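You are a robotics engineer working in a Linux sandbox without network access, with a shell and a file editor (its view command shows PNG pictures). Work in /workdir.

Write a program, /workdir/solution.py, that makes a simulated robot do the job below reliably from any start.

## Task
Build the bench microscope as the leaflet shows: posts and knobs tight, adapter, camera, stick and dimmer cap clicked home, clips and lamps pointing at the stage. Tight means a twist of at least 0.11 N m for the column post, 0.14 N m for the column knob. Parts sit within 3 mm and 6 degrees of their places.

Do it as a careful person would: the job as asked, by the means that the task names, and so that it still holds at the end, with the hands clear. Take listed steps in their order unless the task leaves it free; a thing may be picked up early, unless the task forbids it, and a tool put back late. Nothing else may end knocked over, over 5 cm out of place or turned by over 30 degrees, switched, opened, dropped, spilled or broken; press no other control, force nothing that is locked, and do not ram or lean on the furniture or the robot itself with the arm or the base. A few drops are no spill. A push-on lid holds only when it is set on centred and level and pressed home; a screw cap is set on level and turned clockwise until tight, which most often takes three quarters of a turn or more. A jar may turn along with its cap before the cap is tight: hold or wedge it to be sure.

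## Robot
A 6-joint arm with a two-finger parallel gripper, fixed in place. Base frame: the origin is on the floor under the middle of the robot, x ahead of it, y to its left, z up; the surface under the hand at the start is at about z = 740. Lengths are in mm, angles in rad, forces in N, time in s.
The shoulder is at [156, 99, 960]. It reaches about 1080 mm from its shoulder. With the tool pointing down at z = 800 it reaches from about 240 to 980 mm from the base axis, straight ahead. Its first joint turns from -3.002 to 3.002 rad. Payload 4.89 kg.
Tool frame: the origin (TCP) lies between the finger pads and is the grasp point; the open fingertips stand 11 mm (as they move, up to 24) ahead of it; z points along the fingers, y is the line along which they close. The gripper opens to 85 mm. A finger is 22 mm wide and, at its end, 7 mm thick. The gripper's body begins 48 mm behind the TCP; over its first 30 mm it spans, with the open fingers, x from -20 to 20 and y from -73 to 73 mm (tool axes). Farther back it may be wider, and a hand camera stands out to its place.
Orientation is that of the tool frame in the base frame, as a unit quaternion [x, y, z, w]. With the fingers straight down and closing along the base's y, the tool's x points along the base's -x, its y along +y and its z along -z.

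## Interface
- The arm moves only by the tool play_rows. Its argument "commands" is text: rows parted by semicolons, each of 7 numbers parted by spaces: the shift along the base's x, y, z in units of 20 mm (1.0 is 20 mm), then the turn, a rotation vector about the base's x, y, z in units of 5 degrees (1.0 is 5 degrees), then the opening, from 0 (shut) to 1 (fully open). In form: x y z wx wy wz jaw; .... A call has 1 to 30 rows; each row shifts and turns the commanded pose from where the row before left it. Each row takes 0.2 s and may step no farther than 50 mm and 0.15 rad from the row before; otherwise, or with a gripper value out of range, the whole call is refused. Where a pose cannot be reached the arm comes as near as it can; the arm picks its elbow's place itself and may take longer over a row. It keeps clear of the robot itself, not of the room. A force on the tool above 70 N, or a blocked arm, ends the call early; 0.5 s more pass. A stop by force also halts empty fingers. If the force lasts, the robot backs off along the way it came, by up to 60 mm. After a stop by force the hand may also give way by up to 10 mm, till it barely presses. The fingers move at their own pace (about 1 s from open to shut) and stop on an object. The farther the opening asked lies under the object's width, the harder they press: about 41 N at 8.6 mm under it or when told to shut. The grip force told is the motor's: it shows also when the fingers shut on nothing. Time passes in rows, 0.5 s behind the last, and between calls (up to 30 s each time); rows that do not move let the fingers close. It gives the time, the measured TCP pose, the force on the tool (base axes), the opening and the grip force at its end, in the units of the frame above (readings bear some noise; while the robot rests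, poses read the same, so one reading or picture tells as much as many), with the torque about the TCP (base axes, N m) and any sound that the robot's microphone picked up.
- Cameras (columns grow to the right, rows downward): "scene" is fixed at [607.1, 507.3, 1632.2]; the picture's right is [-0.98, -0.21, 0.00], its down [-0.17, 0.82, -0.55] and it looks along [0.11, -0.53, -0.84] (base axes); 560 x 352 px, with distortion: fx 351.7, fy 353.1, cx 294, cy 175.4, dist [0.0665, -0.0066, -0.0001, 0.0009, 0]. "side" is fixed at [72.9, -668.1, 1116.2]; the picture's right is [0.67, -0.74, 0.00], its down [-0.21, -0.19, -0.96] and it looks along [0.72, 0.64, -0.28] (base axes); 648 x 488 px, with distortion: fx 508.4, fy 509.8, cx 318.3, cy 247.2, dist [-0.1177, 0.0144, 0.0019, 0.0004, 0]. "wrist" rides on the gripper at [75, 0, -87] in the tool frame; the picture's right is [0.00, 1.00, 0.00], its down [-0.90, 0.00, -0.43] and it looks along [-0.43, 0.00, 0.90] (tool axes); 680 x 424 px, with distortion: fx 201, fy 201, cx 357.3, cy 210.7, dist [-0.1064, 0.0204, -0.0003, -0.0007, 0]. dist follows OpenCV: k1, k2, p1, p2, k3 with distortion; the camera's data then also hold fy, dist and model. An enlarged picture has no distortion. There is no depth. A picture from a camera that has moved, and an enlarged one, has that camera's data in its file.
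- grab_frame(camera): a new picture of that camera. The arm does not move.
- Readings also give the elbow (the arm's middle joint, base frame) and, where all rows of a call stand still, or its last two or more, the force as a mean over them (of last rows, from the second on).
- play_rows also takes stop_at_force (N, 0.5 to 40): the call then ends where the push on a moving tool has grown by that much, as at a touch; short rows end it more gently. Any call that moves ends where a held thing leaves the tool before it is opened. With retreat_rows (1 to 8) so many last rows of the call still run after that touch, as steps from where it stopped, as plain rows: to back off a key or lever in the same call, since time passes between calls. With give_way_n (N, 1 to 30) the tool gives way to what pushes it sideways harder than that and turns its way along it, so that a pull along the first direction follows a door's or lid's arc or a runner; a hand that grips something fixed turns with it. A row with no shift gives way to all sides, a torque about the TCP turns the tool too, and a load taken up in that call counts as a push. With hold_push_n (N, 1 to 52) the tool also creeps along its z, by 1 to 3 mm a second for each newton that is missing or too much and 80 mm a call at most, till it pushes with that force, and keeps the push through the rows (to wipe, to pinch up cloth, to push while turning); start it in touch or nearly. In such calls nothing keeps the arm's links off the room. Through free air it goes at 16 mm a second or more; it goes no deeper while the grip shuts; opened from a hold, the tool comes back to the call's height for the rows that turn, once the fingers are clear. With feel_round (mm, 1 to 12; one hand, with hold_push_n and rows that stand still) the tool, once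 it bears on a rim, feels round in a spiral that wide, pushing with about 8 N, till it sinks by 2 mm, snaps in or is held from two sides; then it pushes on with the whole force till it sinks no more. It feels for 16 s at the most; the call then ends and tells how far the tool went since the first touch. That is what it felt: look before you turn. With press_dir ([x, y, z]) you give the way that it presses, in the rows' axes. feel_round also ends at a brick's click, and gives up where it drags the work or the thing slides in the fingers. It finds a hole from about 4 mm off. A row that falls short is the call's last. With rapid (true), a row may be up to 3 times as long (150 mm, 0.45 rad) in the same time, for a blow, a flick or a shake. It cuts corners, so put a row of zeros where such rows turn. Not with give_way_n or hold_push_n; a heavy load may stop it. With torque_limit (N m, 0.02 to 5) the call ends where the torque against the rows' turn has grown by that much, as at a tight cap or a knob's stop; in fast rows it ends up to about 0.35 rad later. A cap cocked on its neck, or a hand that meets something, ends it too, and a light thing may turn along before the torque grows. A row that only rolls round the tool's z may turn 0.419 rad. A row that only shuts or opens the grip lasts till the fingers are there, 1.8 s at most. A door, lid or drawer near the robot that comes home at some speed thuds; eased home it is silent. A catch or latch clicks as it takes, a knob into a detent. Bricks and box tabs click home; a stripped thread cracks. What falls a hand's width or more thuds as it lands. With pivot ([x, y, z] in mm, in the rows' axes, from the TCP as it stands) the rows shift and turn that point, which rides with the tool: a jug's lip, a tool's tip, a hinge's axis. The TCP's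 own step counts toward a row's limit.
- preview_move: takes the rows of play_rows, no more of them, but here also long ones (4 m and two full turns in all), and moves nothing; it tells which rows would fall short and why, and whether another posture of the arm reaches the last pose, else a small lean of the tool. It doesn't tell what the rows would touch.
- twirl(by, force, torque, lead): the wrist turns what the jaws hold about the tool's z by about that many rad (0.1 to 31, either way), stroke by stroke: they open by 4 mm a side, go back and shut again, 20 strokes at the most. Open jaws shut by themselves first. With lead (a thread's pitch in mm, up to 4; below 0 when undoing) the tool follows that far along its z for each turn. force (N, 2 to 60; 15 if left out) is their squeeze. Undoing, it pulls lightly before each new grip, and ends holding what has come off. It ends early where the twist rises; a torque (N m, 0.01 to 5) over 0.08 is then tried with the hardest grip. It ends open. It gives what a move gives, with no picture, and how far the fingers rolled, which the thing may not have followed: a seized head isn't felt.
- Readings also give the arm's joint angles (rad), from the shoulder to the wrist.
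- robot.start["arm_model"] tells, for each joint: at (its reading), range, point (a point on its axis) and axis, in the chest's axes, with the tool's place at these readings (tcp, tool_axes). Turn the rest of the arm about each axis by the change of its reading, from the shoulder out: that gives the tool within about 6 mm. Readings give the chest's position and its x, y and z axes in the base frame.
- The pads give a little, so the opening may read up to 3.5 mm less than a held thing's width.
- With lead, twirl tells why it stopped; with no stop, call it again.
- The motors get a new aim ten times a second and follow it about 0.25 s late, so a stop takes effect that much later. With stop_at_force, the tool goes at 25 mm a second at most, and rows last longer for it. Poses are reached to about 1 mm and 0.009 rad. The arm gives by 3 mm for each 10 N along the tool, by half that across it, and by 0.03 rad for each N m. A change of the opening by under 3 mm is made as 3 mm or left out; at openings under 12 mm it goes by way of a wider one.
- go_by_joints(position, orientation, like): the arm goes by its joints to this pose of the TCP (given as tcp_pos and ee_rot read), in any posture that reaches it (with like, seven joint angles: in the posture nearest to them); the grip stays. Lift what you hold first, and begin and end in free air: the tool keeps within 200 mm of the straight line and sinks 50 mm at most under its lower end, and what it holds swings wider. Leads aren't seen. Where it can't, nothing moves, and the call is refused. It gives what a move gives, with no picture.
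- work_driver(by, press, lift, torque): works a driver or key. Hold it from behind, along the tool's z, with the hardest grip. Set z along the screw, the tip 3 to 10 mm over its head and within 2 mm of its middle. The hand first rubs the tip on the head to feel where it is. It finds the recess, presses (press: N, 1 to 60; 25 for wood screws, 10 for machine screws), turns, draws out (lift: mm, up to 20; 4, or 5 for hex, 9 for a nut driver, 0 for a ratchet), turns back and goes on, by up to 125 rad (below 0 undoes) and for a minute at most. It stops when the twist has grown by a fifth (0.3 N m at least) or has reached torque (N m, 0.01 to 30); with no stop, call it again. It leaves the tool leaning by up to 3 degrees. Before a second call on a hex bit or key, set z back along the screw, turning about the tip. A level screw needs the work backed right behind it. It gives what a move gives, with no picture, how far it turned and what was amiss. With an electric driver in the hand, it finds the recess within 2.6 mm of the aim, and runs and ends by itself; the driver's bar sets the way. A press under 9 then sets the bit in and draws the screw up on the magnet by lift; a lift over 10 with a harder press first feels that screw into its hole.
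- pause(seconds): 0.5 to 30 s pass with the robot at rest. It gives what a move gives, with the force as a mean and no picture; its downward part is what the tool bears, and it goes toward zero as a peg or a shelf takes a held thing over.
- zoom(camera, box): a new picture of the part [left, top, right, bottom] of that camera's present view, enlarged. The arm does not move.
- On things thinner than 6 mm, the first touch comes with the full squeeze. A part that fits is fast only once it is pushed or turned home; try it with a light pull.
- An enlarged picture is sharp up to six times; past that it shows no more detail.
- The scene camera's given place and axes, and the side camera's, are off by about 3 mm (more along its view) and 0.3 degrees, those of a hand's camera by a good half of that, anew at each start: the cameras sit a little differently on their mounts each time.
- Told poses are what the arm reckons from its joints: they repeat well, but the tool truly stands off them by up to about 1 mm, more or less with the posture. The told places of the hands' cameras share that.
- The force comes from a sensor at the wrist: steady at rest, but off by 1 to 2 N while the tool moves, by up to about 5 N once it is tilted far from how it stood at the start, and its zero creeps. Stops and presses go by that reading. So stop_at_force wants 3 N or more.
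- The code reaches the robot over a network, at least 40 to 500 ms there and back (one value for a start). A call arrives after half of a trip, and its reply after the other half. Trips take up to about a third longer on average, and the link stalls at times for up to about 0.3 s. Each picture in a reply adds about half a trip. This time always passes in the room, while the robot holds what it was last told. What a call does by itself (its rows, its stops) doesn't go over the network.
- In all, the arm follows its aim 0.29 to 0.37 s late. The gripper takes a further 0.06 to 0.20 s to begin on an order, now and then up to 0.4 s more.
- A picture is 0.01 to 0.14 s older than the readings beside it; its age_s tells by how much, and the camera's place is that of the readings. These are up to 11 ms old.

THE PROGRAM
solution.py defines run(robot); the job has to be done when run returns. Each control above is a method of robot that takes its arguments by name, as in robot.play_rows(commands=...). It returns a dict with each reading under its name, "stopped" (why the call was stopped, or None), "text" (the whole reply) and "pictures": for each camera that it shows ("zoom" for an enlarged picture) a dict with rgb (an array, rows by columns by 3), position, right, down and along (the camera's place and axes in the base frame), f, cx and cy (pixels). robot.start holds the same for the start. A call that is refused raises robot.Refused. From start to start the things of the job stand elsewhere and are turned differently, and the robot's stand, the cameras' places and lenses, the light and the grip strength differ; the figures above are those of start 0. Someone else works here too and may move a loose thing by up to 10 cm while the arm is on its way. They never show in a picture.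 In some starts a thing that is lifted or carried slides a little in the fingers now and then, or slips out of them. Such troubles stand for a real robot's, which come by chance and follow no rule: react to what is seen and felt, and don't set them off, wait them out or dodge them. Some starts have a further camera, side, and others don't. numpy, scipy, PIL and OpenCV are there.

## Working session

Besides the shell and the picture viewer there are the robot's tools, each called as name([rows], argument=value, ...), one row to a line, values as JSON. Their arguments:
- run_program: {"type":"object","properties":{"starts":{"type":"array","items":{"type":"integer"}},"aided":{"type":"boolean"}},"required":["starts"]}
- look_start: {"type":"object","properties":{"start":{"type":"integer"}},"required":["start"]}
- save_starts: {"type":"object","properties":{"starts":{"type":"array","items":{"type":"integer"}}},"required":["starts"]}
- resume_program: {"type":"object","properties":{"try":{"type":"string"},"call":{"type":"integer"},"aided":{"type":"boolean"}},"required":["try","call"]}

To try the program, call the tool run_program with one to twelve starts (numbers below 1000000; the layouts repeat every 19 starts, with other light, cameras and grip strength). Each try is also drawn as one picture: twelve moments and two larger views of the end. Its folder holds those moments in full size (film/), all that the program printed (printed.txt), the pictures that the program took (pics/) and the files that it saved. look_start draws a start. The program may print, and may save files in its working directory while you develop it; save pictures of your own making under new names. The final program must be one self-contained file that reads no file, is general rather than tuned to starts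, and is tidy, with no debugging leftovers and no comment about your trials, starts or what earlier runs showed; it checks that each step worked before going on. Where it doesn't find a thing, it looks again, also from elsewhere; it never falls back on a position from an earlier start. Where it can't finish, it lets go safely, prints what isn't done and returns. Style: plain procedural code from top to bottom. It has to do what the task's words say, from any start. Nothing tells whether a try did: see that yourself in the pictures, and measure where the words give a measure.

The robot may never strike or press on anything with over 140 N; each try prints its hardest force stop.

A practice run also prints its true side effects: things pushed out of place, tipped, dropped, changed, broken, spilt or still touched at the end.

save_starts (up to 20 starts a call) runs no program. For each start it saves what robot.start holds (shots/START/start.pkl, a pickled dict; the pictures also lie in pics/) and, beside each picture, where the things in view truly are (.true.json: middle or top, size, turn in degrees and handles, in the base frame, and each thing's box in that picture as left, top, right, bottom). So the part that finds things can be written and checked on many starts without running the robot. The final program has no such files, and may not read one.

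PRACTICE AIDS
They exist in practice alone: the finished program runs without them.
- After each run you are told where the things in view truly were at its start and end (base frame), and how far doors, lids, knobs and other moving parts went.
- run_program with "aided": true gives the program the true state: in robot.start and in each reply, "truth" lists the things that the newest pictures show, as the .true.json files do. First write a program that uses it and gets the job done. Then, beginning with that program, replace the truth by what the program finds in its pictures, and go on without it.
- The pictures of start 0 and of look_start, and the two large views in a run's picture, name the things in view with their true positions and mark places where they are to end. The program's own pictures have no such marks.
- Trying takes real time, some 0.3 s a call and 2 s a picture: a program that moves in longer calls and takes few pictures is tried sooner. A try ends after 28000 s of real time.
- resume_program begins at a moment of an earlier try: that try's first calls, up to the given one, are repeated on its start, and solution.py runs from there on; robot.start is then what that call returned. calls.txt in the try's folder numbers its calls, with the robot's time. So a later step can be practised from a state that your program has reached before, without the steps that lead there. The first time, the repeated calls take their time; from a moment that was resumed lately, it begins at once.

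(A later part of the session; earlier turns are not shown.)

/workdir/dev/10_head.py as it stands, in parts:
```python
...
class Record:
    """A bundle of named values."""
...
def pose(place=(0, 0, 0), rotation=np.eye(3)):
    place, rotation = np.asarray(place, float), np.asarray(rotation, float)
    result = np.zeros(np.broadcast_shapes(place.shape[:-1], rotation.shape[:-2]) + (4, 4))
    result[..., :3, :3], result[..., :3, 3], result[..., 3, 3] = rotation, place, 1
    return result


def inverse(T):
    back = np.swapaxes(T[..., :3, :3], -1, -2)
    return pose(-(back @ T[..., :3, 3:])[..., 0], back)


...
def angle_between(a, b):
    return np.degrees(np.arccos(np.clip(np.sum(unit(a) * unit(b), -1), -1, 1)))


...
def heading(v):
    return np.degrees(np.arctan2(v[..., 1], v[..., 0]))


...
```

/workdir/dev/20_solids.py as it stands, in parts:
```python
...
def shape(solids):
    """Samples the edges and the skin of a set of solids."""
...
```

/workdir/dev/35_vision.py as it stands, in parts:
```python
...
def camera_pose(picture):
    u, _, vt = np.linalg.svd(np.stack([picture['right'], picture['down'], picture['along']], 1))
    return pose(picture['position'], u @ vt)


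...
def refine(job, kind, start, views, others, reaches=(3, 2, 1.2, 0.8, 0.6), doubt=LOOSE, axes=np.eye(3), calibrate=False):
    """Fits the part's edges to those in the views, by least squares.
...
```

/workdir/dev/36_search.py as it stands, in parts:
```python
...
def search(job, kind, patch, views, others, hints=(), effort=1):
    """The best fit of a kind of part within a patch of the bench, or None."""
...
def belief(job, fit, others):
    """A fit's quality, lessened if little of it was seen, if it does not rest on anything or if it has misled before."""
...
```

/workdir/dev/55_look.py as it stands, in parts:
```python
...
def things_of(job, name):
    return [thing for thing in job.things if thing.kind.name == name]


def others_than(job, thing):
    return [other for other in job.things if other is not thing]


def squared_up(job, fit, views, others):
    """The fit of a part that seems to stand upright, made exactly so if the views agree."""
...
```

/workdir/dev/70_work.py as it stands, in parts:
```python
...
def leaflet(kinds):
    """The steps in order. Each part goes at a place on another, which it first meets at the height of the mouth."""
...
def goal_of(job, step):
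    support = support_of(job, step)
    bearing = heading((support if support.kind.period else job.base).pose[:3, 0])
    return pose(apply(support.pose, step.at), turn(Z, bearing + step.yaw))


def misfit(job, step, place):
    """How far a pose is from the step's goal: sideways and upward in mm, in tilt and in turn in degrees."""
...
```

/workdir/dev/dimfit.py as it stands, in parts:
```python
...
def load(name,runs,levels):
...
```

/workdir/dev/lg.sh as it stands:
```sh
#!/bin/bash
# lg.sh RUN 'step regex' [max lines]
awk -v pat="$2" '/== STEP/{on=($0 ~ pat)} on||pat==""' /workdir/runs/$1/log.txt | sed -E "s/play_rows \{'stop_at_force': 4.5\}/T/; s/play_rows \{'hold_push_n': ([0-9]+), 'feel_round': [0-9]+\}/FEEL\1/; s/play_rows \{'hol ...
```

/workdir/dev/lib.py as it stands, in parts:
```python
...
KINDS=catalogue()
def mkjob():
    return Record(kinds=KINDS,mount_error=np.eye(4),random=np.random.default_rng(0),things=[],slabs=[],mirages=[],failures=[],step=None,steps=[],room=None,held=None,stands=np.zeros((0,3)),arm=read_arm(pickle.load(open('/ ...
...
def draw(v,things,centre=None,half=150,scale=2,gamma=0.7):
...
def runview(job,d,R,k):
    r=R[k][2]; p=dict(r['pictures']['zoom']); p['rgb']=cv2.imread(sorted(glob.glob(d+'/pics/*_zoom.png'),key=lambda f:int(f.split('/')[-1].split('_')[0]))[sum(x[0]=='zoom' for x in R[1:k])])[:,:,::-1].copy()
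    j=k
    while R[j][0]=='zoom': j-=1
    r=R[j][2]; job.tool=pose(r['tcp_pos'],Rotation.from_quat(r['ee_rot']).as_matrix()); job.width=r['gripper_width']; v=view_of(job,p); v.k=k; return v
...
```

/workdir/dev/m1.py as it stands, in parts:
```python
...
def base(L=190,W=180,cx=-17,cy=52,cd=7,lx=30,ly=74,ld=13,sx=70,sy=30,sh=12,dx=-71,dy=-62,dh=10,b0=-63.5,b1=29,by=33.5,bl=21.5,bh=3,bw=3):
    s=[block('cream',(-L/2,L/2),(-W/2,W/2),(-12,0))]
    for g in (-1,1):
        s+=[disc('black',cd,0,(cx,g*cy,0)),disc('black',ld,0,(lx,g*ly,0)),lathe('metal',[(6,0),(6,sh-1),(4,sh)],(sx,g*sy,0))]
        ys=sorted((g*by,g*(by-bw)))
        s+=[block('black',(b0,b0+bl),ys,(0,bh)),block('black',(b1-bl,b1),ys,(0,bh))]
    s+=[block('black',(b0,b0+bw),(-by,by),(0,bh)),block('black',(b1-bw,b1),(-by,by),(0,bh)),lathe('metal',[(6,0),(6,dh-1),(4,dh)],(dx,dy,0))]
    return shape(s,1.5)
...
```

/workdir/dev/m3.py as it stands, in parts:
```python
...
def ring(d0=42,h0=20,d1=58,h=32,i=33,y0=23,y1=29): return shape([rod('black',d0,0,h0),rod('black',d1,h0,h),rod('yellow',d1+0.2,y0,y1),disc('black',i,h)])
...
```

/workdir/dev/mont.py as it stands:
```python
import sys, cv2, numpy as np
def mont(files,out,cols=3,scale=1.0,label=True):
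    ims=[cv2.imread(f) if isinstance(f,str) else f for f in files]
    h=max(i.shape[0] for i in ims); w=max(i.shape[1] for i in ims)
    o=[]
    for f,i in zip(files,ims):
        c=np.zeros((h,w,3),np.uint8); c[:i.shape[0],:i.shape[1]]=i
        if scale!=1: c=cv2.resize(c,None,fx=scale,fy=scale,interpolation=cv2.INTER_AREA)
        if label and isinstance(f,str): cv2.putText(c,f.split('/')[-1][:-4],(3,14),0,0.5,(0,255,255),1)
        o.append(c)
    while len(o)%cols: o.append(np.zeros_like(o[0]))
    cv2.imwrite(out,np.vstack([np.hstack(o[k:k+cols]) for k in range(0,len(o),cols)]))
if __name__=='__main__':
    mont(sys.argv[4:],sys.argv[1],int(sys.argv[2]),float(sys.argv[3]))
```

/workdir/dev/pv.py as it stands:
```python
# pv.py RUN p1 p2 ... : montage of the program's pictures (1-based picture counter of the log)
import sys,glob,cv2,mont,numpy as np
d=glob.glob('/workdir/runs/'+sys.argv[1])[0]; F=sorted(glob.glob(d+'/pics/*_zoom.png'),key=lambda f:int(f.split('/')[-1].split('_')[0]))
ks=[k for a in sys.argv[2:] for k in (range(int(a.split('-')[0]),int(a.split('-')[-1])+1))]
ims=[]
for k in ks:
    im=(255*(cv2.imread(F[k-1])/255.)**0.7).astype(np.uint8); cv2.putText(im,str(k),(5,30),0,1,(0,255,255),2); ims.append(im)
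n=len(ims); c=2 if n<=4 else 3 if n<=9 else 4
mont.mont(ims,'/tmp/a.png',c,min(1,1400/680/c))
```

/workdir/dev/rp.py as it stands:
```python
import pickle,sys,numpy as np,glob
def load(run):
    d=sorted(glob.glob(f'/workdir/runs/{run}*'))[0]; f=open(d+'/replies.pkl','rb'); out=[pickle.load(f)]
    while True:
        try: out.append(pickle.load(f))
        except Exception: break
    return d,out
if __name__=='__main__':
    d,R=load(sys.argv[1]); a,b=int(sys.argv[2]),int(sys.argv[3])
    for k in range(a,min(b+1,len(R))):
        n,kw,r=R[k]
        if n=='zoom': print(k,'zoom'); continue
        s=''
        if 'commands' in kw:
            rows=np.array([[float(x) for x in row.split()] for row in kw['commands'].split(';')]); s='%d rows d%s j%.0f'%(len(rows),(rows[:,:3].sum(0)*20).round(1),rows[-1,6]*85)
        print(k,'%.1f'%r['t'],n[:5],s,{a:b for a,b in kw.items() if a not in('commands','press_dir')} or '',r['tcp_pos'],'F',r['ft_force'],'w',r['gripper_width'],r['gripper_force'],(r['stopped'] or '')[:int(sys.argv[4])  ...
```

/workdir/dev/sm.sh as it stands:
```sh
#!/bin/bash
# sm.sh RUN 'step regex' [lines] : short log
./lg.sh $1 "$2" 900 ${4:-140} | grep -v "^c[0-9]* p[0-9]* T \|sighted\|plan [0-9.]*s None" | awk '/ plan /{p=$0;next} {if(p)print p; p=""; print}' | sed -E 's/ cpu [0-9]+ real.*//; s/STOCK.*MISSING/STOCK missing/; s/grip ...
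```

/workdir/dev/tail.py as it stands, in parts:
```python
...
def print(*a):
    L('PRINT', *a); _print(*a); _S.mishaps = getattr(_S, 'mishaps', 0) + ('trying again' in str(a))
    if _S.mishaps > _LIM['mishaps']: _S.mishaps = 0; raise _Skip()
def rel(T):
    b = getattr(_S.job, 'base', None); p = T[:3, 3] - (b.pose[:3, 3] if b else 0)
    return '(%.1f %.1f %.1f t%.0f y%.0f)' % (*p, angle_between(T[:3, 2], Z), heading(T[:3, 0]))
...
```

```bash
cd /workdir/dev; ls ../runs/018_start37 | head -40 | tr '\n' ' '; grep -E "thud|force on the tool|blocked" ../runs/018_start37/log.txt | grep -v TOUCH | cut -c1-190 | head -20; ./sm.sh 018_start37 'STEP 13 ' 50
```

```text
calls.txt film film.png log.txt pics printed.txt replies.pkl solution.py state00.pkl state01.pkl state02.pkl state03.pkl state04.pkl state05.pkl state06.pkl state07.pkl state08.pkl state09.pkl state10.pkl state11.pkl state12.pkl state13.pkl stock1.pkl stock2.pkl stock3.pkl stock4.pkl stock5.pkl stock6.pkl stock7.pkl stock8.pkl c1121 p335 == STEP 13 ring light
c1125 p337 support True 0.71 (68.0 0.7 73.2 t0 y0) moved 3.1 
c1131 p340 inspect True 0.75 (-150.7 -62.3 -20.7 t14 y-141) moved 0.4 
c1131 p340 plan 8.0s cost 4.3 w58 lean 0 tilt 14/0 at [ 0. 0. 40.6] to (-18.0 0.5 73.2 t0 y-15)
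c1139 p341 picked w 57.6 q0.79 s1.00 [ 0. -0.2 0. ] err [ 0.1 0. -0.2]
c1142 p342 grip ok w57.6 q0.60 [0.3 0.2 0.2] [ 0.1 -0.3 0. ]
c1146 p343 grip ok w57.6 q0.77 [0.2 0.2 0.5] [ 0.1 0.9 -0. ]
c1151 p344 PUSH9 [-17.6 0.3 134.6] F [-2.6, 1.0, 7.8] w 57.6
c1153 p344 FEEL9 [-23.1 1.5 126.6] F [-0.1, 0.9, 2.4] w 57.6 sank[[-5.7, 1.1, -8.1]]
c1154 p344 PUSH18 [-23. 1.5 125.8] F [-4.2, 2.5, 15.9] w 57.6
c1155 p344 sink False off [-5. 1.3 11.9] F [-1.8 0.7 8. ]
c1158 p345 grip SLIP w57.6 q0.39 [-2.9 0.2 0.7] [ 0. -17.5 0. ]
c1158 p345 PRINT ring light: the ring light has slid too far in the fingers
c1160 p346 grip SLIP w57.6 q0.74 [-0.1 0.1 -0.2] [-0. -0.3 0. ]
c1175 p349 inspect True 0.79 (-10.3 247.1 -17.6 t0 y16) moved 1.1 
c1175 p349 plan 7.8s cost 4.2 w58 lean 0 tilt 0/0 at [ 0. 0. 40.6] to (-18.0 0.5 73.2 t0 y-30)
c1183 p350 picked w 57.6 q0.85 s1.00 [-0.1 0. -0. ] err [-0.1 0. -0.4]
c1186 p351 grip ok w57.6 q0.74 [-0.1 0.2 0.1] [ 0.1 -0.1 0. ]
c1190 p352 grip ok w57.6 q0.81 [0.2 0.1 0.2] [ 0. -0.2 0. ]
c1195 p353 PUSH9 [-18.9 -1.3 132.6] F [-1.5, 1.3, 8.1] w 57.6
c1197 p353 FEEL9 [-18.2 -2.5 113.1] F [-0.7, 0.8, 3.2] w 57.6 sank[[0.6, -1.2, -19.5]]
c1197 p353 sink True off [ 0.1 -1.6 -0.5] F [-0.7 0.8 3.2]
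c1204 p355 inspect False 0.79 (-18.0 0.5 73.2 t3 y-33) moved 0.0 misfit 0.0 0.0 2.6 0.0
c1254 p380 STOCK cpu 10 cap:0.78 plate:0.87 clip:0.78 clip:0.78 post:0.68 post:0.69 tube:0.87 tube:0.88 lamp:0.81 lamp:0.78 arm:0.71 knob:0.
c1260 p383 inspect False 0.22 (-217.6 147.8 1.1 t89 y-78) moved 0.0 
c1310 p408 STOCK cpu 9 cap:0.78 plate:0.87 clip:0.78 clip:0.78 post:0.68 post:0.69 tube:0.87 tube:0.88 lamp:0.81 lamp:0.78 arm:0.71 knob:0.8
c1316 p411 inspect False 0.26 (-217.5 158.9 2.5 t89 y-16) moved 0.0 
c1366 p436 STOCK cpu 9 cap:0.78 plate:0.87 clip:0.78 clip:0.78 post:0.68 post:0.69 tube:0.87 tube:0.88 lamp:0.81 lamp:0.78 arm:0.71 knob:0.8
c1373 p439 inspect False 0.22 (303.5 -8.0 9.8 t107 y-32) moved 0.0 
c1374 p439 PRINT Not done: ring light, zoom lens, adapter, camera, monitor, stick
c1374 p439 END cpu 200
```

```bash
cd /workdir/dev; export OMP_NUM_THREADS=1; python pv.py 018_start37 336 337 344 345 353 354 355 342 343
```

```text
(no output)
```

View /workdir/runs/018_start37/film.png

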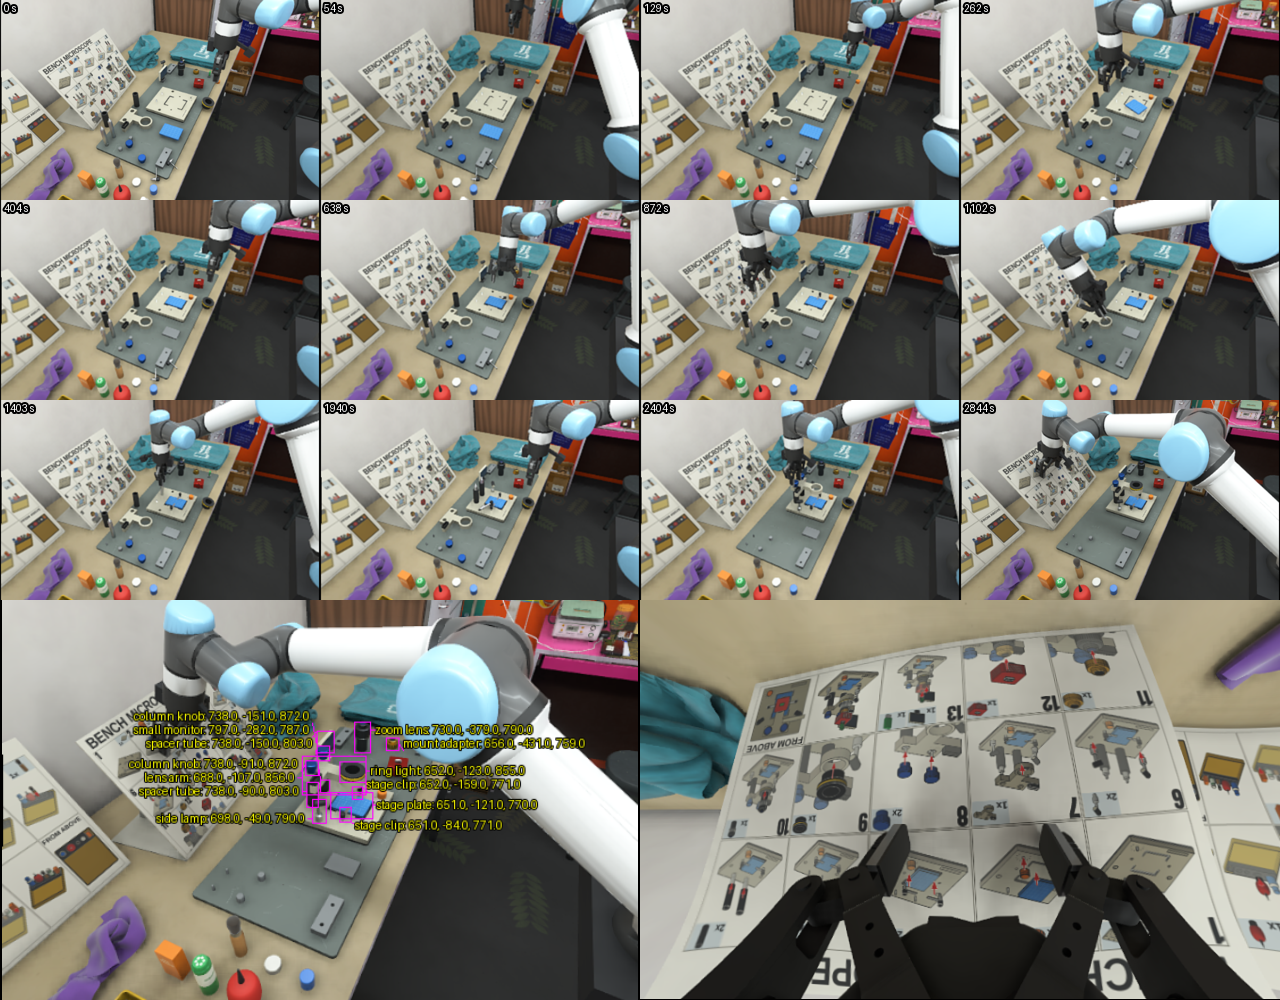

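View /tmp/a.png

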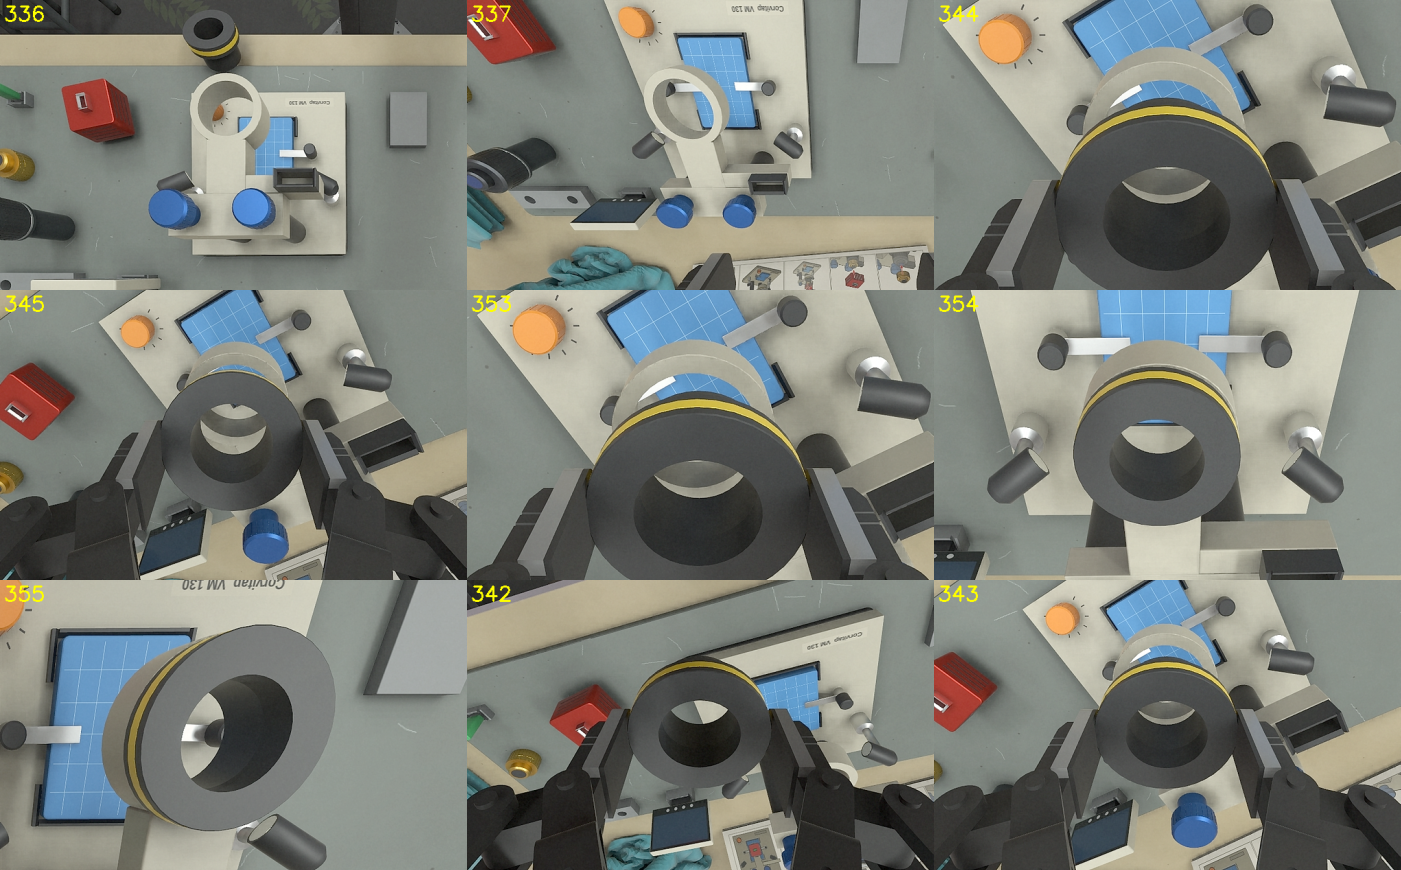

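```bash
cd /workdir/dev; export OMP_NUM_THREADS=1 OPENBLAS_NUM_THREADS=1; cat >> lib.py <<'E'
def atstep(run,k):
    """job as at the beginning of step k, with helper job.pic(n)"""
    d,R=rp.load(run); job=mkjob(); s=pickle.load(open('%s/state%02d.pkl'%(d,k),'rb')); job.d,job.R=d,R
    job.things=[Record(kind=KINDS[n],pose=T,belief=b) for n,T,b in s['things']]; job.base=job.things[0]
    job.slabs=[Record(kind=KINDS['mat'],pose=s['slabs'][0]),job.base]; job.mount_error=s['mount']; job.floor=s['floor'].astype(np.float32); job.colours=s['colours'].astype(np.float32)
    job.table=job.base.pose[2,3]-26; job.map_middle=job.base.pose[:2,3]; job.steps=leaflet(KINDS); job.step=job.steps[k]
    for st,p in zip(job.steps,s['parts']):
        if p is not None: st.part,st.done,st.fast=job.things[p],True,True
    job.zooms=[j for j in range(1,len(R)) if R[j][0]=='zoom']; job.pic=lambda n: runview(job,d,R,job.zooms[n-1])
    job.lens=R[0]['pictures']['wrist']; job.mount=inverse(pose(R[0]['tcp_pos'],Rotation.from_quat(R[0]['ee_rot']).as_matrix()))@camera_pose(job.lens); job.width=85
    job.rel=lambda T:'(%.1f %.1f %.1f t%.1f y%.0f)'%(*(T[:3,3]-job.base.pose[:3,3]),angle_between(T[:3,2],Z),heading(T[:3,0]))
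    return job
E
cat > e.py <<'E'
from lib import *
job=atstep('018_start37',13); arm=things_of(job,'lens arm')[0]; ring=things_of(job,'ring light')[0]
print(job.rel(arm.pose))
vs=[job.pic(336),job.pic(337)]; f=refine(job,arm.kind,arm.pose,vs,others_than(job,arm)); print('arm',job.rel(f.pose),f.quality); arm.pose=squared_up(job,f,vs,others_than(job,arm)); print(job.rel(arm.pose))
vs=[job.pic(354),job.pic(355)]; g=goal_of(job,job.step)
f=refine(job,ring.kind,g,vs,others_than(job,ring)); print(job.rel(f.pose),f.edges,f.colour,f.shown,belief(job,f,others_than(job,ring)),misfit(job,job.step,f.pose))
mont.mont([draw(v,[f,arm],None,scale=1) for v in vs],'/tmp/a.png',2,1)
E
python e.py
```

```text
(68.4 0.6 74.7 t5.0 y0)
arm (68.2 0.8 73.9 t0.8 y0) 0.7104126920768086
(68.0 0.7 73.2 t0.0 y0)
(-17.1 -2.3 73.0 t3.6 y6) 0.6779865570124878 0.8077144962322863 1.7769230769230768 0.5802113170153248 (np.float64(2.996082742934023), np.float64(-0.15927391596733287), np.float64(3.585532724983087), 0)
```

```bash
cd /workdir/dev; export OMP_NUM_THREADS=1; cat > e.py <<'E'
import rp,numpy as np,re,sys
def show(run,a,b):
    d,R=rp.load(run); r0=None
    for k in range(a,b+1):
        n,kw,r=R[k]
        if n=='zoom': continue
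        if r0 is None: r0=r
        rows=np.array([[float(x) for x in row.split()] for row in kw['commands'].split(';')])
        print(k,len(rows),(rows[:,:3].sum(0)*20).round(1),{a:b for a,b in kw.items() if a not in('commands','press_dir')},(np.array(r['tcp_pos'])-r0['tcp_pos']).round(1),'F',(np.array(r['ft_force'])-r0['ft_force']).round(1),'T',(np.array(r['wrist_torque'])-r0['wrist_torque']).round(3),'STOP' if r['stopped'] else '')
show('018_start37',1147,1155); print(); show('018_start37',1191,1197); print()
l=[x for x in open('../runs/018_start34/log.txt').read().split('STEP 13')[1].split('\n') if 'sink' in x][0]; c=int(re.search(r' c(\d+)',l)[1]); show('018_start34',c-8,c)
d,R=rp.load('018_start37'); print(R[1150][2]['text'][:900])
E
python e.py
```

```text
1148 2 [ 0.1 -0.1 -7.4] {'stop_at_force': 4.5} [0. 0. 0.] F [0. 0. 0.] T [0. 0. 0.] 
1149 2 [-0.6  0.1 -7.7] {'stop_at_force': 4.5} [-0.3  0.2 -7.8] F [0.3 0.1 0.4] T [-0.01  0.03 -0.02] 
1150 7 [ 0.  0. -8.] {'stop_at_force': 4.5} [ -0.5   0.6 -10. ] F [0.2 0.6 1.8] T [-0.08  0.02 -0.01] STOP
1151 4 [0. 0. 0.] {'hold_push_n': 9} [ -0.7   0.5 -10.3] F [-1.4  0.3  7.1] T [ 0.08 -0.1  -0.01] 
1152 1 [0.  0.  1.6] {} [ -0.4   0.4 -10.3] F [ 0.2 -0.3  4.9] T [ 0.13  0.03 -0.03] 
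1153 4 [0. 0. 0.] {'hold_push_n': 9, 'feel_round': 3} [ -6.2   1.7 -18.3] F [1.1 0.2 1.7] T [-0.02  0.11 -0.06] STOP
1154 4 [0. 0. 0.] {'hold_push_n': 18} [ -6.1   1.7 -19.1] F [-3.   1.8 15.2] T [-0.04  0.06 -0.1 ] 
1155 1 [0.  0.  4.1] {} [ -6.    1.5 -18.8] F [-0.6  0.   7.3] T [ 0.1   0.12 -0.25] 

1192 2 [-0.  -1.4 -7.8] {'stop_at_force': 4.5} [0. 0. 0.] F [0. 0. 0.] T [0. 0. 0.] 
1193 2 [-0.3 -0.3 -6.2] {'stop_at_force': 4.5} [-1.2 -0.6 -5.1] F [-0.2 -0.2  0.2] T [ 0.05 -0.02 -0.03] 
1194 7 [ 0.  0. -8.] {'stop_at_force': 4.5} [-1.2 -0.8 -9.7] F [0.3 0.1 1.4] T [ 0.01  0.02 -0.01] STOP
1195 4 [0. 0. 0.] {'hold_push_n': 9} [ -1.1  -0.9 -10.2] F [-0.4  0.1  7.4] T [0.14 0.12 0.01] 
1196 1 [0.  0.  1.8] {} [ -1.1  -0.9 -10.2] F [ 0.  -0.5  4.8] T [0.14 0.08 0.01] 
1197 4 [0. 0. 0.] {'hold_push_n': 9, 'feel_round': 3} [ -0.4  -2.1 -29.7] F [ 0.4 -0.4  2.5] T [ 0.17  0.04 -0.03] STOP

1043 2 [ 0.4  0.  -7.8] {'stop_at_force': 4.5} [0. 0. 0.] F [0. 0. 0.] T [0. 0. 0.] 
1044 2 [-0.3  0.  -6.9] {'stop_at_force': 4.5} [-0.8 -0.1 -6.7] F [ 0.1  0.  -1.2] T [-0.02  0.02  0.01] 
1045 7 [ 0.  0. -8.] {'stop_at_force': 4.5} [ -0.6   0.  -11.7] F [0.7 0.5 1.8] T [-0.03  0.09 -0.02] STOP
1046 4 [0. 0. 0.] {'hold_push_n': 9} [ -0.2  -0.2 -12.7] F [0.2 0.2 6.5] T [ 0.02  0.07 -0.02] 
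1047 1 [0.  0.  1.4] {} [ -0.1  -0.1 -12.6] F [0.1 0.2 5.6] T [ 0.02  0.14 -0.01] 
1048 4 [0. 0. 0.] {'hold_push_n': 18} [  2.9  -1.  -16.7] F [ 7.  -1.9 10.8] T [ 0.05 -0.04 -0.06] 
1049 1 [0.  0.  1.6] {} [  2.6  -0.9 -16.5] F [ 7.7 -2.8  7.7] T [ 0.06 -0.23 -0.01] 
t: 2465.2
tcp_pos: [653.2, -120.8, 902.1]
ee_rot: [0.26, 0.965, 0.0, 0.006]
ft_force: [-1.0, 1.3, 2.5]
wrist_torque: [-0.18, -0.15, 0.0]
gripper_width: 57.6
gripper_force: 42.2
joint angles: [-0.424, 0.379, 0.0, 1.763, 2.155, 1.569, 0.101]
elbow: [206.0, -58.1, 1355.1]
joints allow a turn about the tool's z of: [2.967, -3.142]
chest position: [0.0, 0.0, 960.0]
chest axes: [[1.0, 0.0, 0.0], [0.0, 1.0, 0.0], [0.0, 0.0, 1.0]]
stopped in row 6: the force on the tool changed by as much as was asked; the commanded pose now lies on the row's line, as far along as the tool got
```

```bash
cd /workdir/dev; export OMP_NUM_THREADS=1; ./sm.sh 018_start33 'STEP 9 ' 22;  ./sm.sh 018_start36 'STEP 9 ' 42
```

```text
c583 p184 == STEP 9 side lamp
c590 p187 inspect True 0.51 (23.4 -63.4 6.7 t80 y62) moved 3.6 
c590 p187 plan 1.0s cost 14.0 w8 lean 330 tilt 61/30 at [ -4.7 -17.6 51.3] to (30.1 74.0 -11.0 t0 y-123)
c590 p187 PRINT side lamp: there is no room to take the side lamp
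c598 p190 inspect True 0.56 (23.7 -63.4 5.6 t79 y54) moved 0.5 
c598 p190 plan 1.0s cost 14.0 w8 lean 330 tilt 61/30 at [ -4.7 -17.6 51.3] to (30.1 74.0 -11.0 t0 y-123)
c598 p190 PRINT side lamp: there is no room to take the side lamp
c606 p193 inspect True 0.56 (23.4 -63.6 5.8 t79 y56) moved 0.4 
c606 p193 plan 1.0s cost 14.0 w8 lean 330 tilt 61/30 at [ -4.7 -17.6 51.3] to (30.1 74.0 -11.0 t0 y-123)
c606 p193 PRINT side lamp: there is no room to take the side lamp
c615 p196 inspect True 0.56 (23.5 -63.5 5.9 t79 y54) moved 0.2 
c615 p196 plan 1.1s cost 14.0 w8 lean 330 tilt 61/30 at [ -4.7 -17.6 51.3] to (30.1 74.0 -11.0 t0 y-123)
c615 p196 PRINT side lamp: there is no room to take the side lamp
c615 p196 SKIPPED
c612 p193 == STEP 9 side lamp
c618 p196 inspect True 0.68 (69.4 -327.3 -17.9 t1 y131) moved 0.5 
c618 p196 plan 0.5s cost 2.4 w16 lean 15 tilt 16/15 at [ 0.8 0. 73.1] to (30.0 74.0 -11.0 t0 y-123)
c626 p197 picked w 16.1 q0.71 s1.00 [ 0. -0.3 -0.1] err [ 0. 0. -0.]
c629 p198 grip ok w16.1 q0.57 [-0.2 -0. -0.2] [-0. -0.7 -0. ]
c634 p199 grip ok w16.1 q0.55 [-0.2 -0. -0. ] [-0. -0.1 -0. ]
c639 p200 PUSH9 [30.6 73.6 72.8] F [-2.7, 1.9, 9.1] w 16.1
c641 p200 FEEL9 [29.9 72.7 71. ] F [3.0, 3.8, 8.9] w 15.6 [[-0.3, -1.2, -1.8]]
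c642 p200 sink False off [-1.6 -1.6 9. ] F [0.6 1.9 5.7]
c645 p201 grip ok w15.6 q0.68 [0. 0.1 0. ] [0.1 0.1 0. ]
c649 p202 grip ok w15.6 q0.71 [-0.2 0. -0.1] [ 0. -0. 0.]
c654 p203 PUSH9 [30. 73.1 70.9] F [-3.4, 2.0, 8.1] w 15.6
c656 p203 FEEL9 [28.7 72.2 69.7] F [2.5, 0.3, 6.8] w 15.6 [[-1.3, -0.8, -1.3]]
c657 p203 PUSH18 [28.7 72.3 69.6] F [0.8, 0.6, 18.6] w 15.6
c658 p203 sink True off [-1.6 -0.9 7.7] F [0.4 1. 9.5]
c666 p205 inspect False 0.68 (30.0 74.0 -11.0 t1 y-123) moved 0.0 misfit 0.0 0.0 0.7 -0.3
c716 p230 STOCK cpu 14 cap:0.82 plate:0.91 clip:0.75 post:0.75 post:0.63 tube:0.87 tube:0.87 lamp:0.76 arm:0.66 camera:0.55 monitor:0.67 lig
c722 p233 inspect True 0.43 (185.8 112.2 -11.4 t79 y-90) moved 0.4 
c722 p233 plan 0.5s cost 6.9 w18 lean 90 tilt 17/0 at [ 0. 21.4 17.2] to (79.5 -259.6 -9.0 t90 y-140)
c730 p234 picked w 17.5 q0.50 s0.99 [ 0.3 0. -0.1] err [-0.2 0. 0.3]
c733 p235 grip ok w17.5 q0.43 [-0.1 -0. 0. ] [-0. 0.2 -0. ]
c735 p235 PRINT side lamp: the side lamp slipped out of the fingers
c786 p260 STOCK cpu 16 cap:0.82 plate:0.91 clip:0.75 post:0.75 post:0.63 tube:0.87 tube:0.87 lamp:0.76 arm:0.69 camera:0.57 monitor:0.65 lig
c792 p263 inspect True 0.52 (91.1 -241.2 -8.2 t92 y42) moved 0.5 
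c792 p263 plan 0.2s cost 6.0 w18 lean 120 tilt 28/30 at [ -0. -19.8 5.6] to (158.0 297.2 -9.0 t90 y100)
c800 p264 picked w 18.0 q0.50 s1.00 [-0. -0.5 0. ] err [-0.3 0. -0.5]
c803 p265 grip ok w18.0 q0.53 [0.3 0. 0.3] [-0.1 -0.3 0.2]
c807 p266 grip ok w18.0 q0.43 [0.2 0.1 0.2] [-0. -0.1 0.1]
c818 p269 inspect True 0.53 (157.7 297.6 -8.4 t93 y99) moved 1.5 
c818 p269 plan 0.1s cost 9.2 w18 lean 60 tilt 33/60 at [ -0. -19. 33.9] to (30.0 74.0 -11.0 t0 y-123)
c825 p270 PRINT side lamp: something is in the way of the fingers at the side lamp
c876 p295 STOCK cpu 10 cap:0.82 plate:0.91 clip:0.75 post:0.75 post:0.63 tube:0.87 tube:0.87 lamp:0.76 lamp:0.53 arm:0.67 camera:0.55 monito
c882 p298 inspect True 0.54 (157.6 297.5 -8.1 t92 y99) moved 0.4 
c882 p298 plan 0.1s cost 12.3 w18 lean 60 tilt 32/60 at [ -0. -19. 33.9] to (30.0 74.0 -11.0 t0 y-123)
c889 p299 PRINT side lamp: something is in the way of the fingers at the side lamp
c940 p324 STOCK cpu 9 cap:0.82 plate:0.91 clip:0.75 post:0.75 post:0.63 tube:0.87 tube:0.87 lamp:0.76 lamp:0.51 arm:0.70 camera:0.55 monitor
c946 p327 inspect True 0.53 (157.6 297.6 -8.3 t93 y98) moved 0.8 
c946 p327 plan 0.1s cost 4.0 w18 lean 90 tilt 3/0 at [ -0. -21.4 19. ] to (79.5 -208.4 -9.0 t90 y140)
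c953 p328 PRINT side lamp: something is in the way of the fingers at the side lamp
c953 p328 SKIPPED
```

```bash
cd /workdir/dev; export OMP_NUM_THREADS=1; python pv.py 018_start33 183 184 185 186 187 182 && cp /tmp/a.png /tmp/b.png; python pv.py 018_start36 200 203 204 268 270 328;  ./sm.sh 018_start33 'STEP 8 ' 32 | cut -c1-120; python rp.py 018_start36 821 826; python rp.py 018_start36 949 953
```

```text
c443 p138 == STEP 8 side lamp
c449 p141 inspect True 0.66 (39.0 -229.1 -17.8 t0 y20) moved 0.5 
c449 p141 plan 0.9s cost 3.2 w16 lean 15 tilt 15/15 at [ 0.8 0. 73.1] to (29.9 -74.0 -11.0 t0 y123)
c457 p142 picked w 16.0 q0.73 s1.00 [-0.3 -0.2 -0. ] err [0.4 0. 0.8]
c460 p143 grip ok w16.0 q0.69 [0.1 0. 0.1] [0. 0.6 0. ]
c464 p144 grip ok w16.0 q0.42 [-0.1 -0. -0.1] [ 0. 0.4 -0. ]
c469 p145 PUSH9 [ 30.3 -73.6 72.8] F [0.0, 0.6, 9.0] w 16.0
c471 p145 FEEL9 [ 34.6 -74.4 60.8] F [1.1, 0.1, 1.4] w 16.0 sank[[4.4, -1.1, -12.0]]
c471 p145 sink False off [ 4.9 -1.1 -2. ] F [1.1 0.1 1.4]
c474 p146 grip ok w16.0 q0.55 [-0.1 -0. 0.1] [-0. 0.6 0. ]
c478 p147 grip ok w16.0 q0.57 [-0. -0. 0.1] [-0.1 0.7 0. ]
c483 p148 PUSH9 [ 29.4 -72.7 72.3] F [-0.6, 0.3, 7.5] w 16.0
c485 p148 FEEL9 [ 30.7 -73.6 70.3] F [-1.2, 3.5, 8.6] w 15.6 [[1.3, -0.6, -2.0]]
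c487 p148 PUSH18 [ 30.6 -74. 70.3] F [-0.3, 3.3, 16.8] w 15.6
c488 p148 sink True off [ 1.2 -1.5 7.2] F [ 0.9 3. 11. ]
c496 p150 inspect False 0.66 (29.9 -74.0 -11.0 t0 y122) moved 0.0 misfit 0.0 0.0 0.3 -0.5
c546 p175 STOCK cpu 11 cap:0.83 plate:0.89 clip:0.74 clip:0.75 post:0.59 post:0.61 tube:0.86 tube:0.82 lamp:0.59 lamp:0.
c552 p178 inspect True 0.64 (79.1 -293.2 -17.4 t0 y108) moved 0.3 
c552 p178 plan 0.6s cost 3.5 w16 lean 0 tilt 0/0 at [-2.4 0. 80.9] to (29.9 -74.0 -11.0 t0 y123)
c560 p179 picked w 16.0 q0.57 s1.00 [ 0. -0. -0.] err [-0.2 0. 0.4]
c563 p180 grip ok w16.0 q0.62 [-0.3 -0. 0. ] [-0.1 0.6 -0. ]
c568 p181 grip ok w16.0 q0.68 [-0.1 -0. 0.1] [-0.1 0.3 -0. ]
c573 p182 PUSH9 [ 31.3 -75.5 81.1] F [0.5, -0.1, 7.7] w 16.0
c575 p182 FEEL9 [ 30.6 -76.6 69.7] F [0.8, -0.4, 2.0] w 16.0 sank[[-1.3, -0.8, -11.4]]
c575 p182 sink True off [-0.5 -1.4 -0.7] F [ 0.8 -0.4 2. ]
c583 p184 inspect True 0.80 (29.9 -74.0 -12.6 t1 y124) moved 1.9 misfit 0.0 -1.6 1.2 0.6
821 1640.0 play_ 1 rows d[0. 0. 0.] j28  [690.7, 168.9, 882.5] F [0.7, -0.3, -0.9] w 28.1 0.0 
822 1644.3 play_ 17 rows d[  1.7   0.2 -76. ] j28 {'stop_at_force': 4.5} [692.4, 168.1, 806.4] F [0.7, -0.1, -0.8] w 28.1 0.1 
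823 1645.6 play_ 2 rows d[-0.   0.6 -7.9] j28 {'stop_at_force': 4.5} [692.5, 169.2, 798.3] F [0.9, 0.0, 0.2] w 28.1 0.0 
824 1647.3 play_ 4 rows d[ -0.1  -0.1 -14.5] j28 {'stop_at_force': 4.5} [692.4, 169.0, 784.2] F [-0.4, -0.9, 1.8] w 28.1 0.0 
825 1648.6 play_ 4 rows d[ 0.  0. -8.] j28 {'stop_at_force': 4.5} [692.1, 168.7, 784.0] F [0.1, -1.5, 0.2] w 28.3 0.3 stopped in row 3: the force on
826 1651.7 play_ 11 rows d[  0.    0.  107.3] j28  [692.4, 169.1, 891.9] F [0.5, -0.2, -1.9] w 28.1 0.1 
949 1848.4 play_ 1 rows d[0. 0. 0.] j28  [707.1, 171.1, 878.6] F [-0.7, -0.3, 0.8] w 27.6 0.1 
950 1852.7 play_ 17 rows d[ -0.2   0.3 -72.1] j28 {'stop_at_force': 4.5} [707.3, 171.3, 806.9] F [-1.0, 0.4, -0.2] w 27.6 0.0 
951 1853.9 play_ 2 rows d[-0.2  0.1 -8.4] j28 {'stop_at_force': 4.5} [707.5, 171.5, 799.1] F [-0.6, 0.1, 0.7] w 27.6 0.1 
952 1855.4 play_ 3 rows d[ -0.4  -0.1 -12. ] j28 {'stop_at_force': 4.5} [707.5, 171.5, 786.9] F [0.0, 1.1, 0.4] w 27.6 0.1 
953 1856.8 play_ 4 rows d[ 0.  0. -8.] j28 {'stop_at_force': 4.5} [707.3, 171.5, 785.5] F [0.3, 0.3, 0.4] w 27.6 0.1 stopped in row 4: the force on
```

View /tmp/a.png

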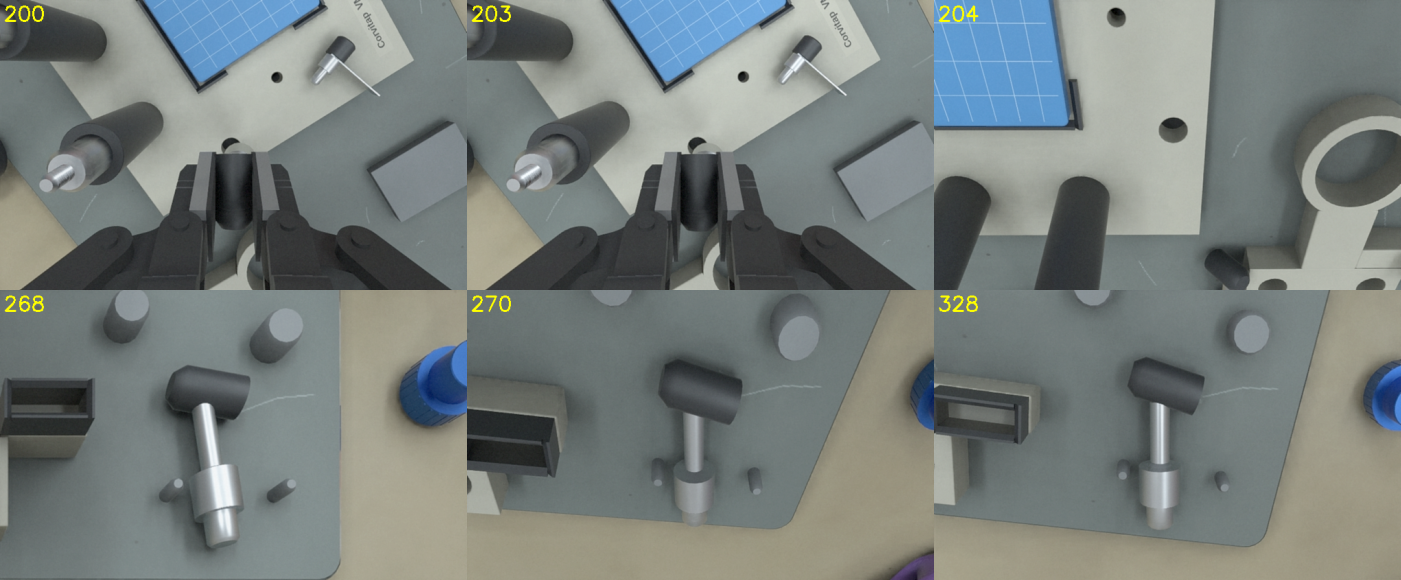

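View /tmp/b.png

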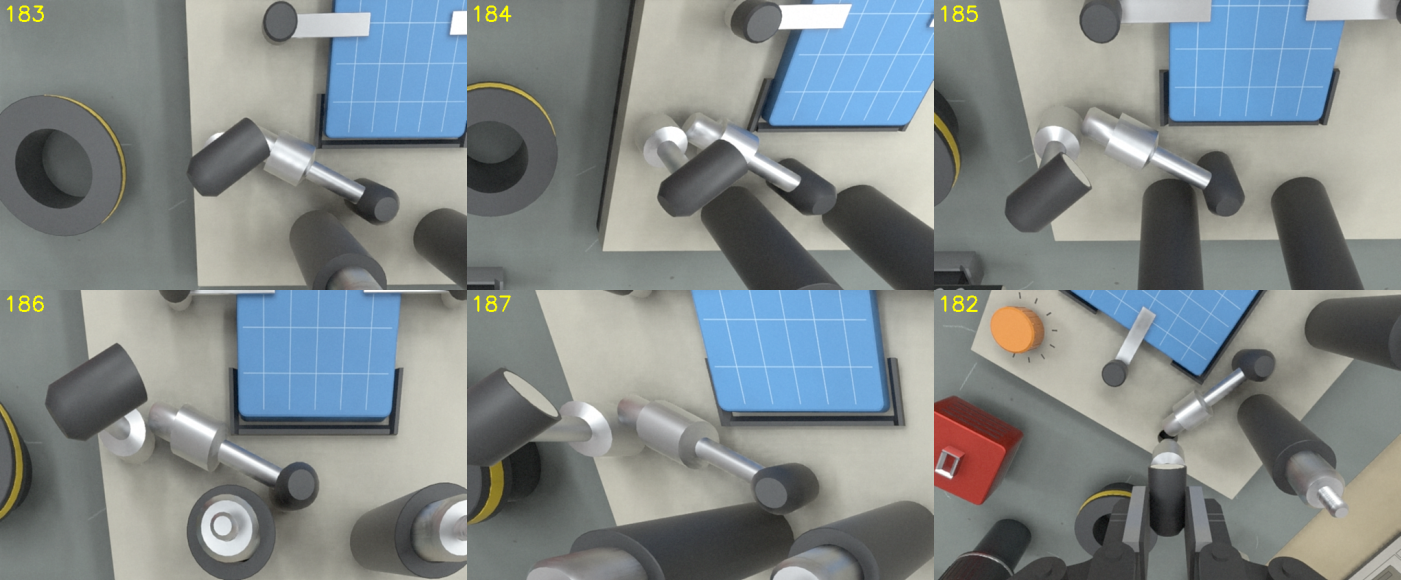

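```bash
cd /workdir/dev; export OMP_NUM_THREADS=1; ./sm.sh 018_start33 'STEP 17 ' 22 | cut -c1-130; python pv.py 018_start33 269-277; cp /tmp/a.png /tmp/b.png; cat > e.py <<'E'
import cv2,mont,glob
F=sorted(glob.glob('/workdir/runs/018_start37/film/*')); print([f.split('/')[-1] for f in F]); ims=[cv2.imread(f) for f in F]; print(ims[0].shape)
h,w=ims[0].shape[:2]
mont.mont([i[int(h*.65):,:int(w*.7)] for i in ims[:12]],'/tmp/a.png',3,1400/3/(w*.7))
E
python e.py
```

```text
c918 p267 == STEP 17 monitor
c922 p269 support True 0.64 (68.2 -1.1 73.6 t0 y0) moved 0.5 
c928 p272 inspect True 0.67 (127.5 -160.3 -18.7 t0 y180) moved 0.9 
c928 p272 plan 0.0s cost 1.7 w12 lean 0 tilt 0/0 at [ 0. 0. 72.6] to (43.3 57.9 93.6 t0 y0)
c936 p273 picked w 12.0 q0.80 s1.00 [-0.1 -0.4 -0. ] err [ 0.2 0. -0.7]
c939 p274 grip ok w12.0 q0.77 [-0.2 0. -0.1] [ 0. -0.1 0.2]
c945 p275 grip ok w12.0 q0.69 [-0.1 0.1 -0.1] [ 0.1 -0.4 0.1]
c951 p276 sink True off [ 0.5 0.2 -0.2] F [0.2 1. 0. ]
c958 p278 inspect True 0.44 (41.8 57.2 93.2 t0 y0) moved 1.7 misfit 1.7 -0.4 0.0 -0.1
['00_0s.png', '01_54s.png', '02_129s.png', '03_262s.png', '04_404s.png', '05_638s.png', '06_872s.png', '07_1102s.png', '08_1403s.png', '09_1940s.png', '10_2404s.png', '11_2844s.png']
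(400, 640, 3)
```

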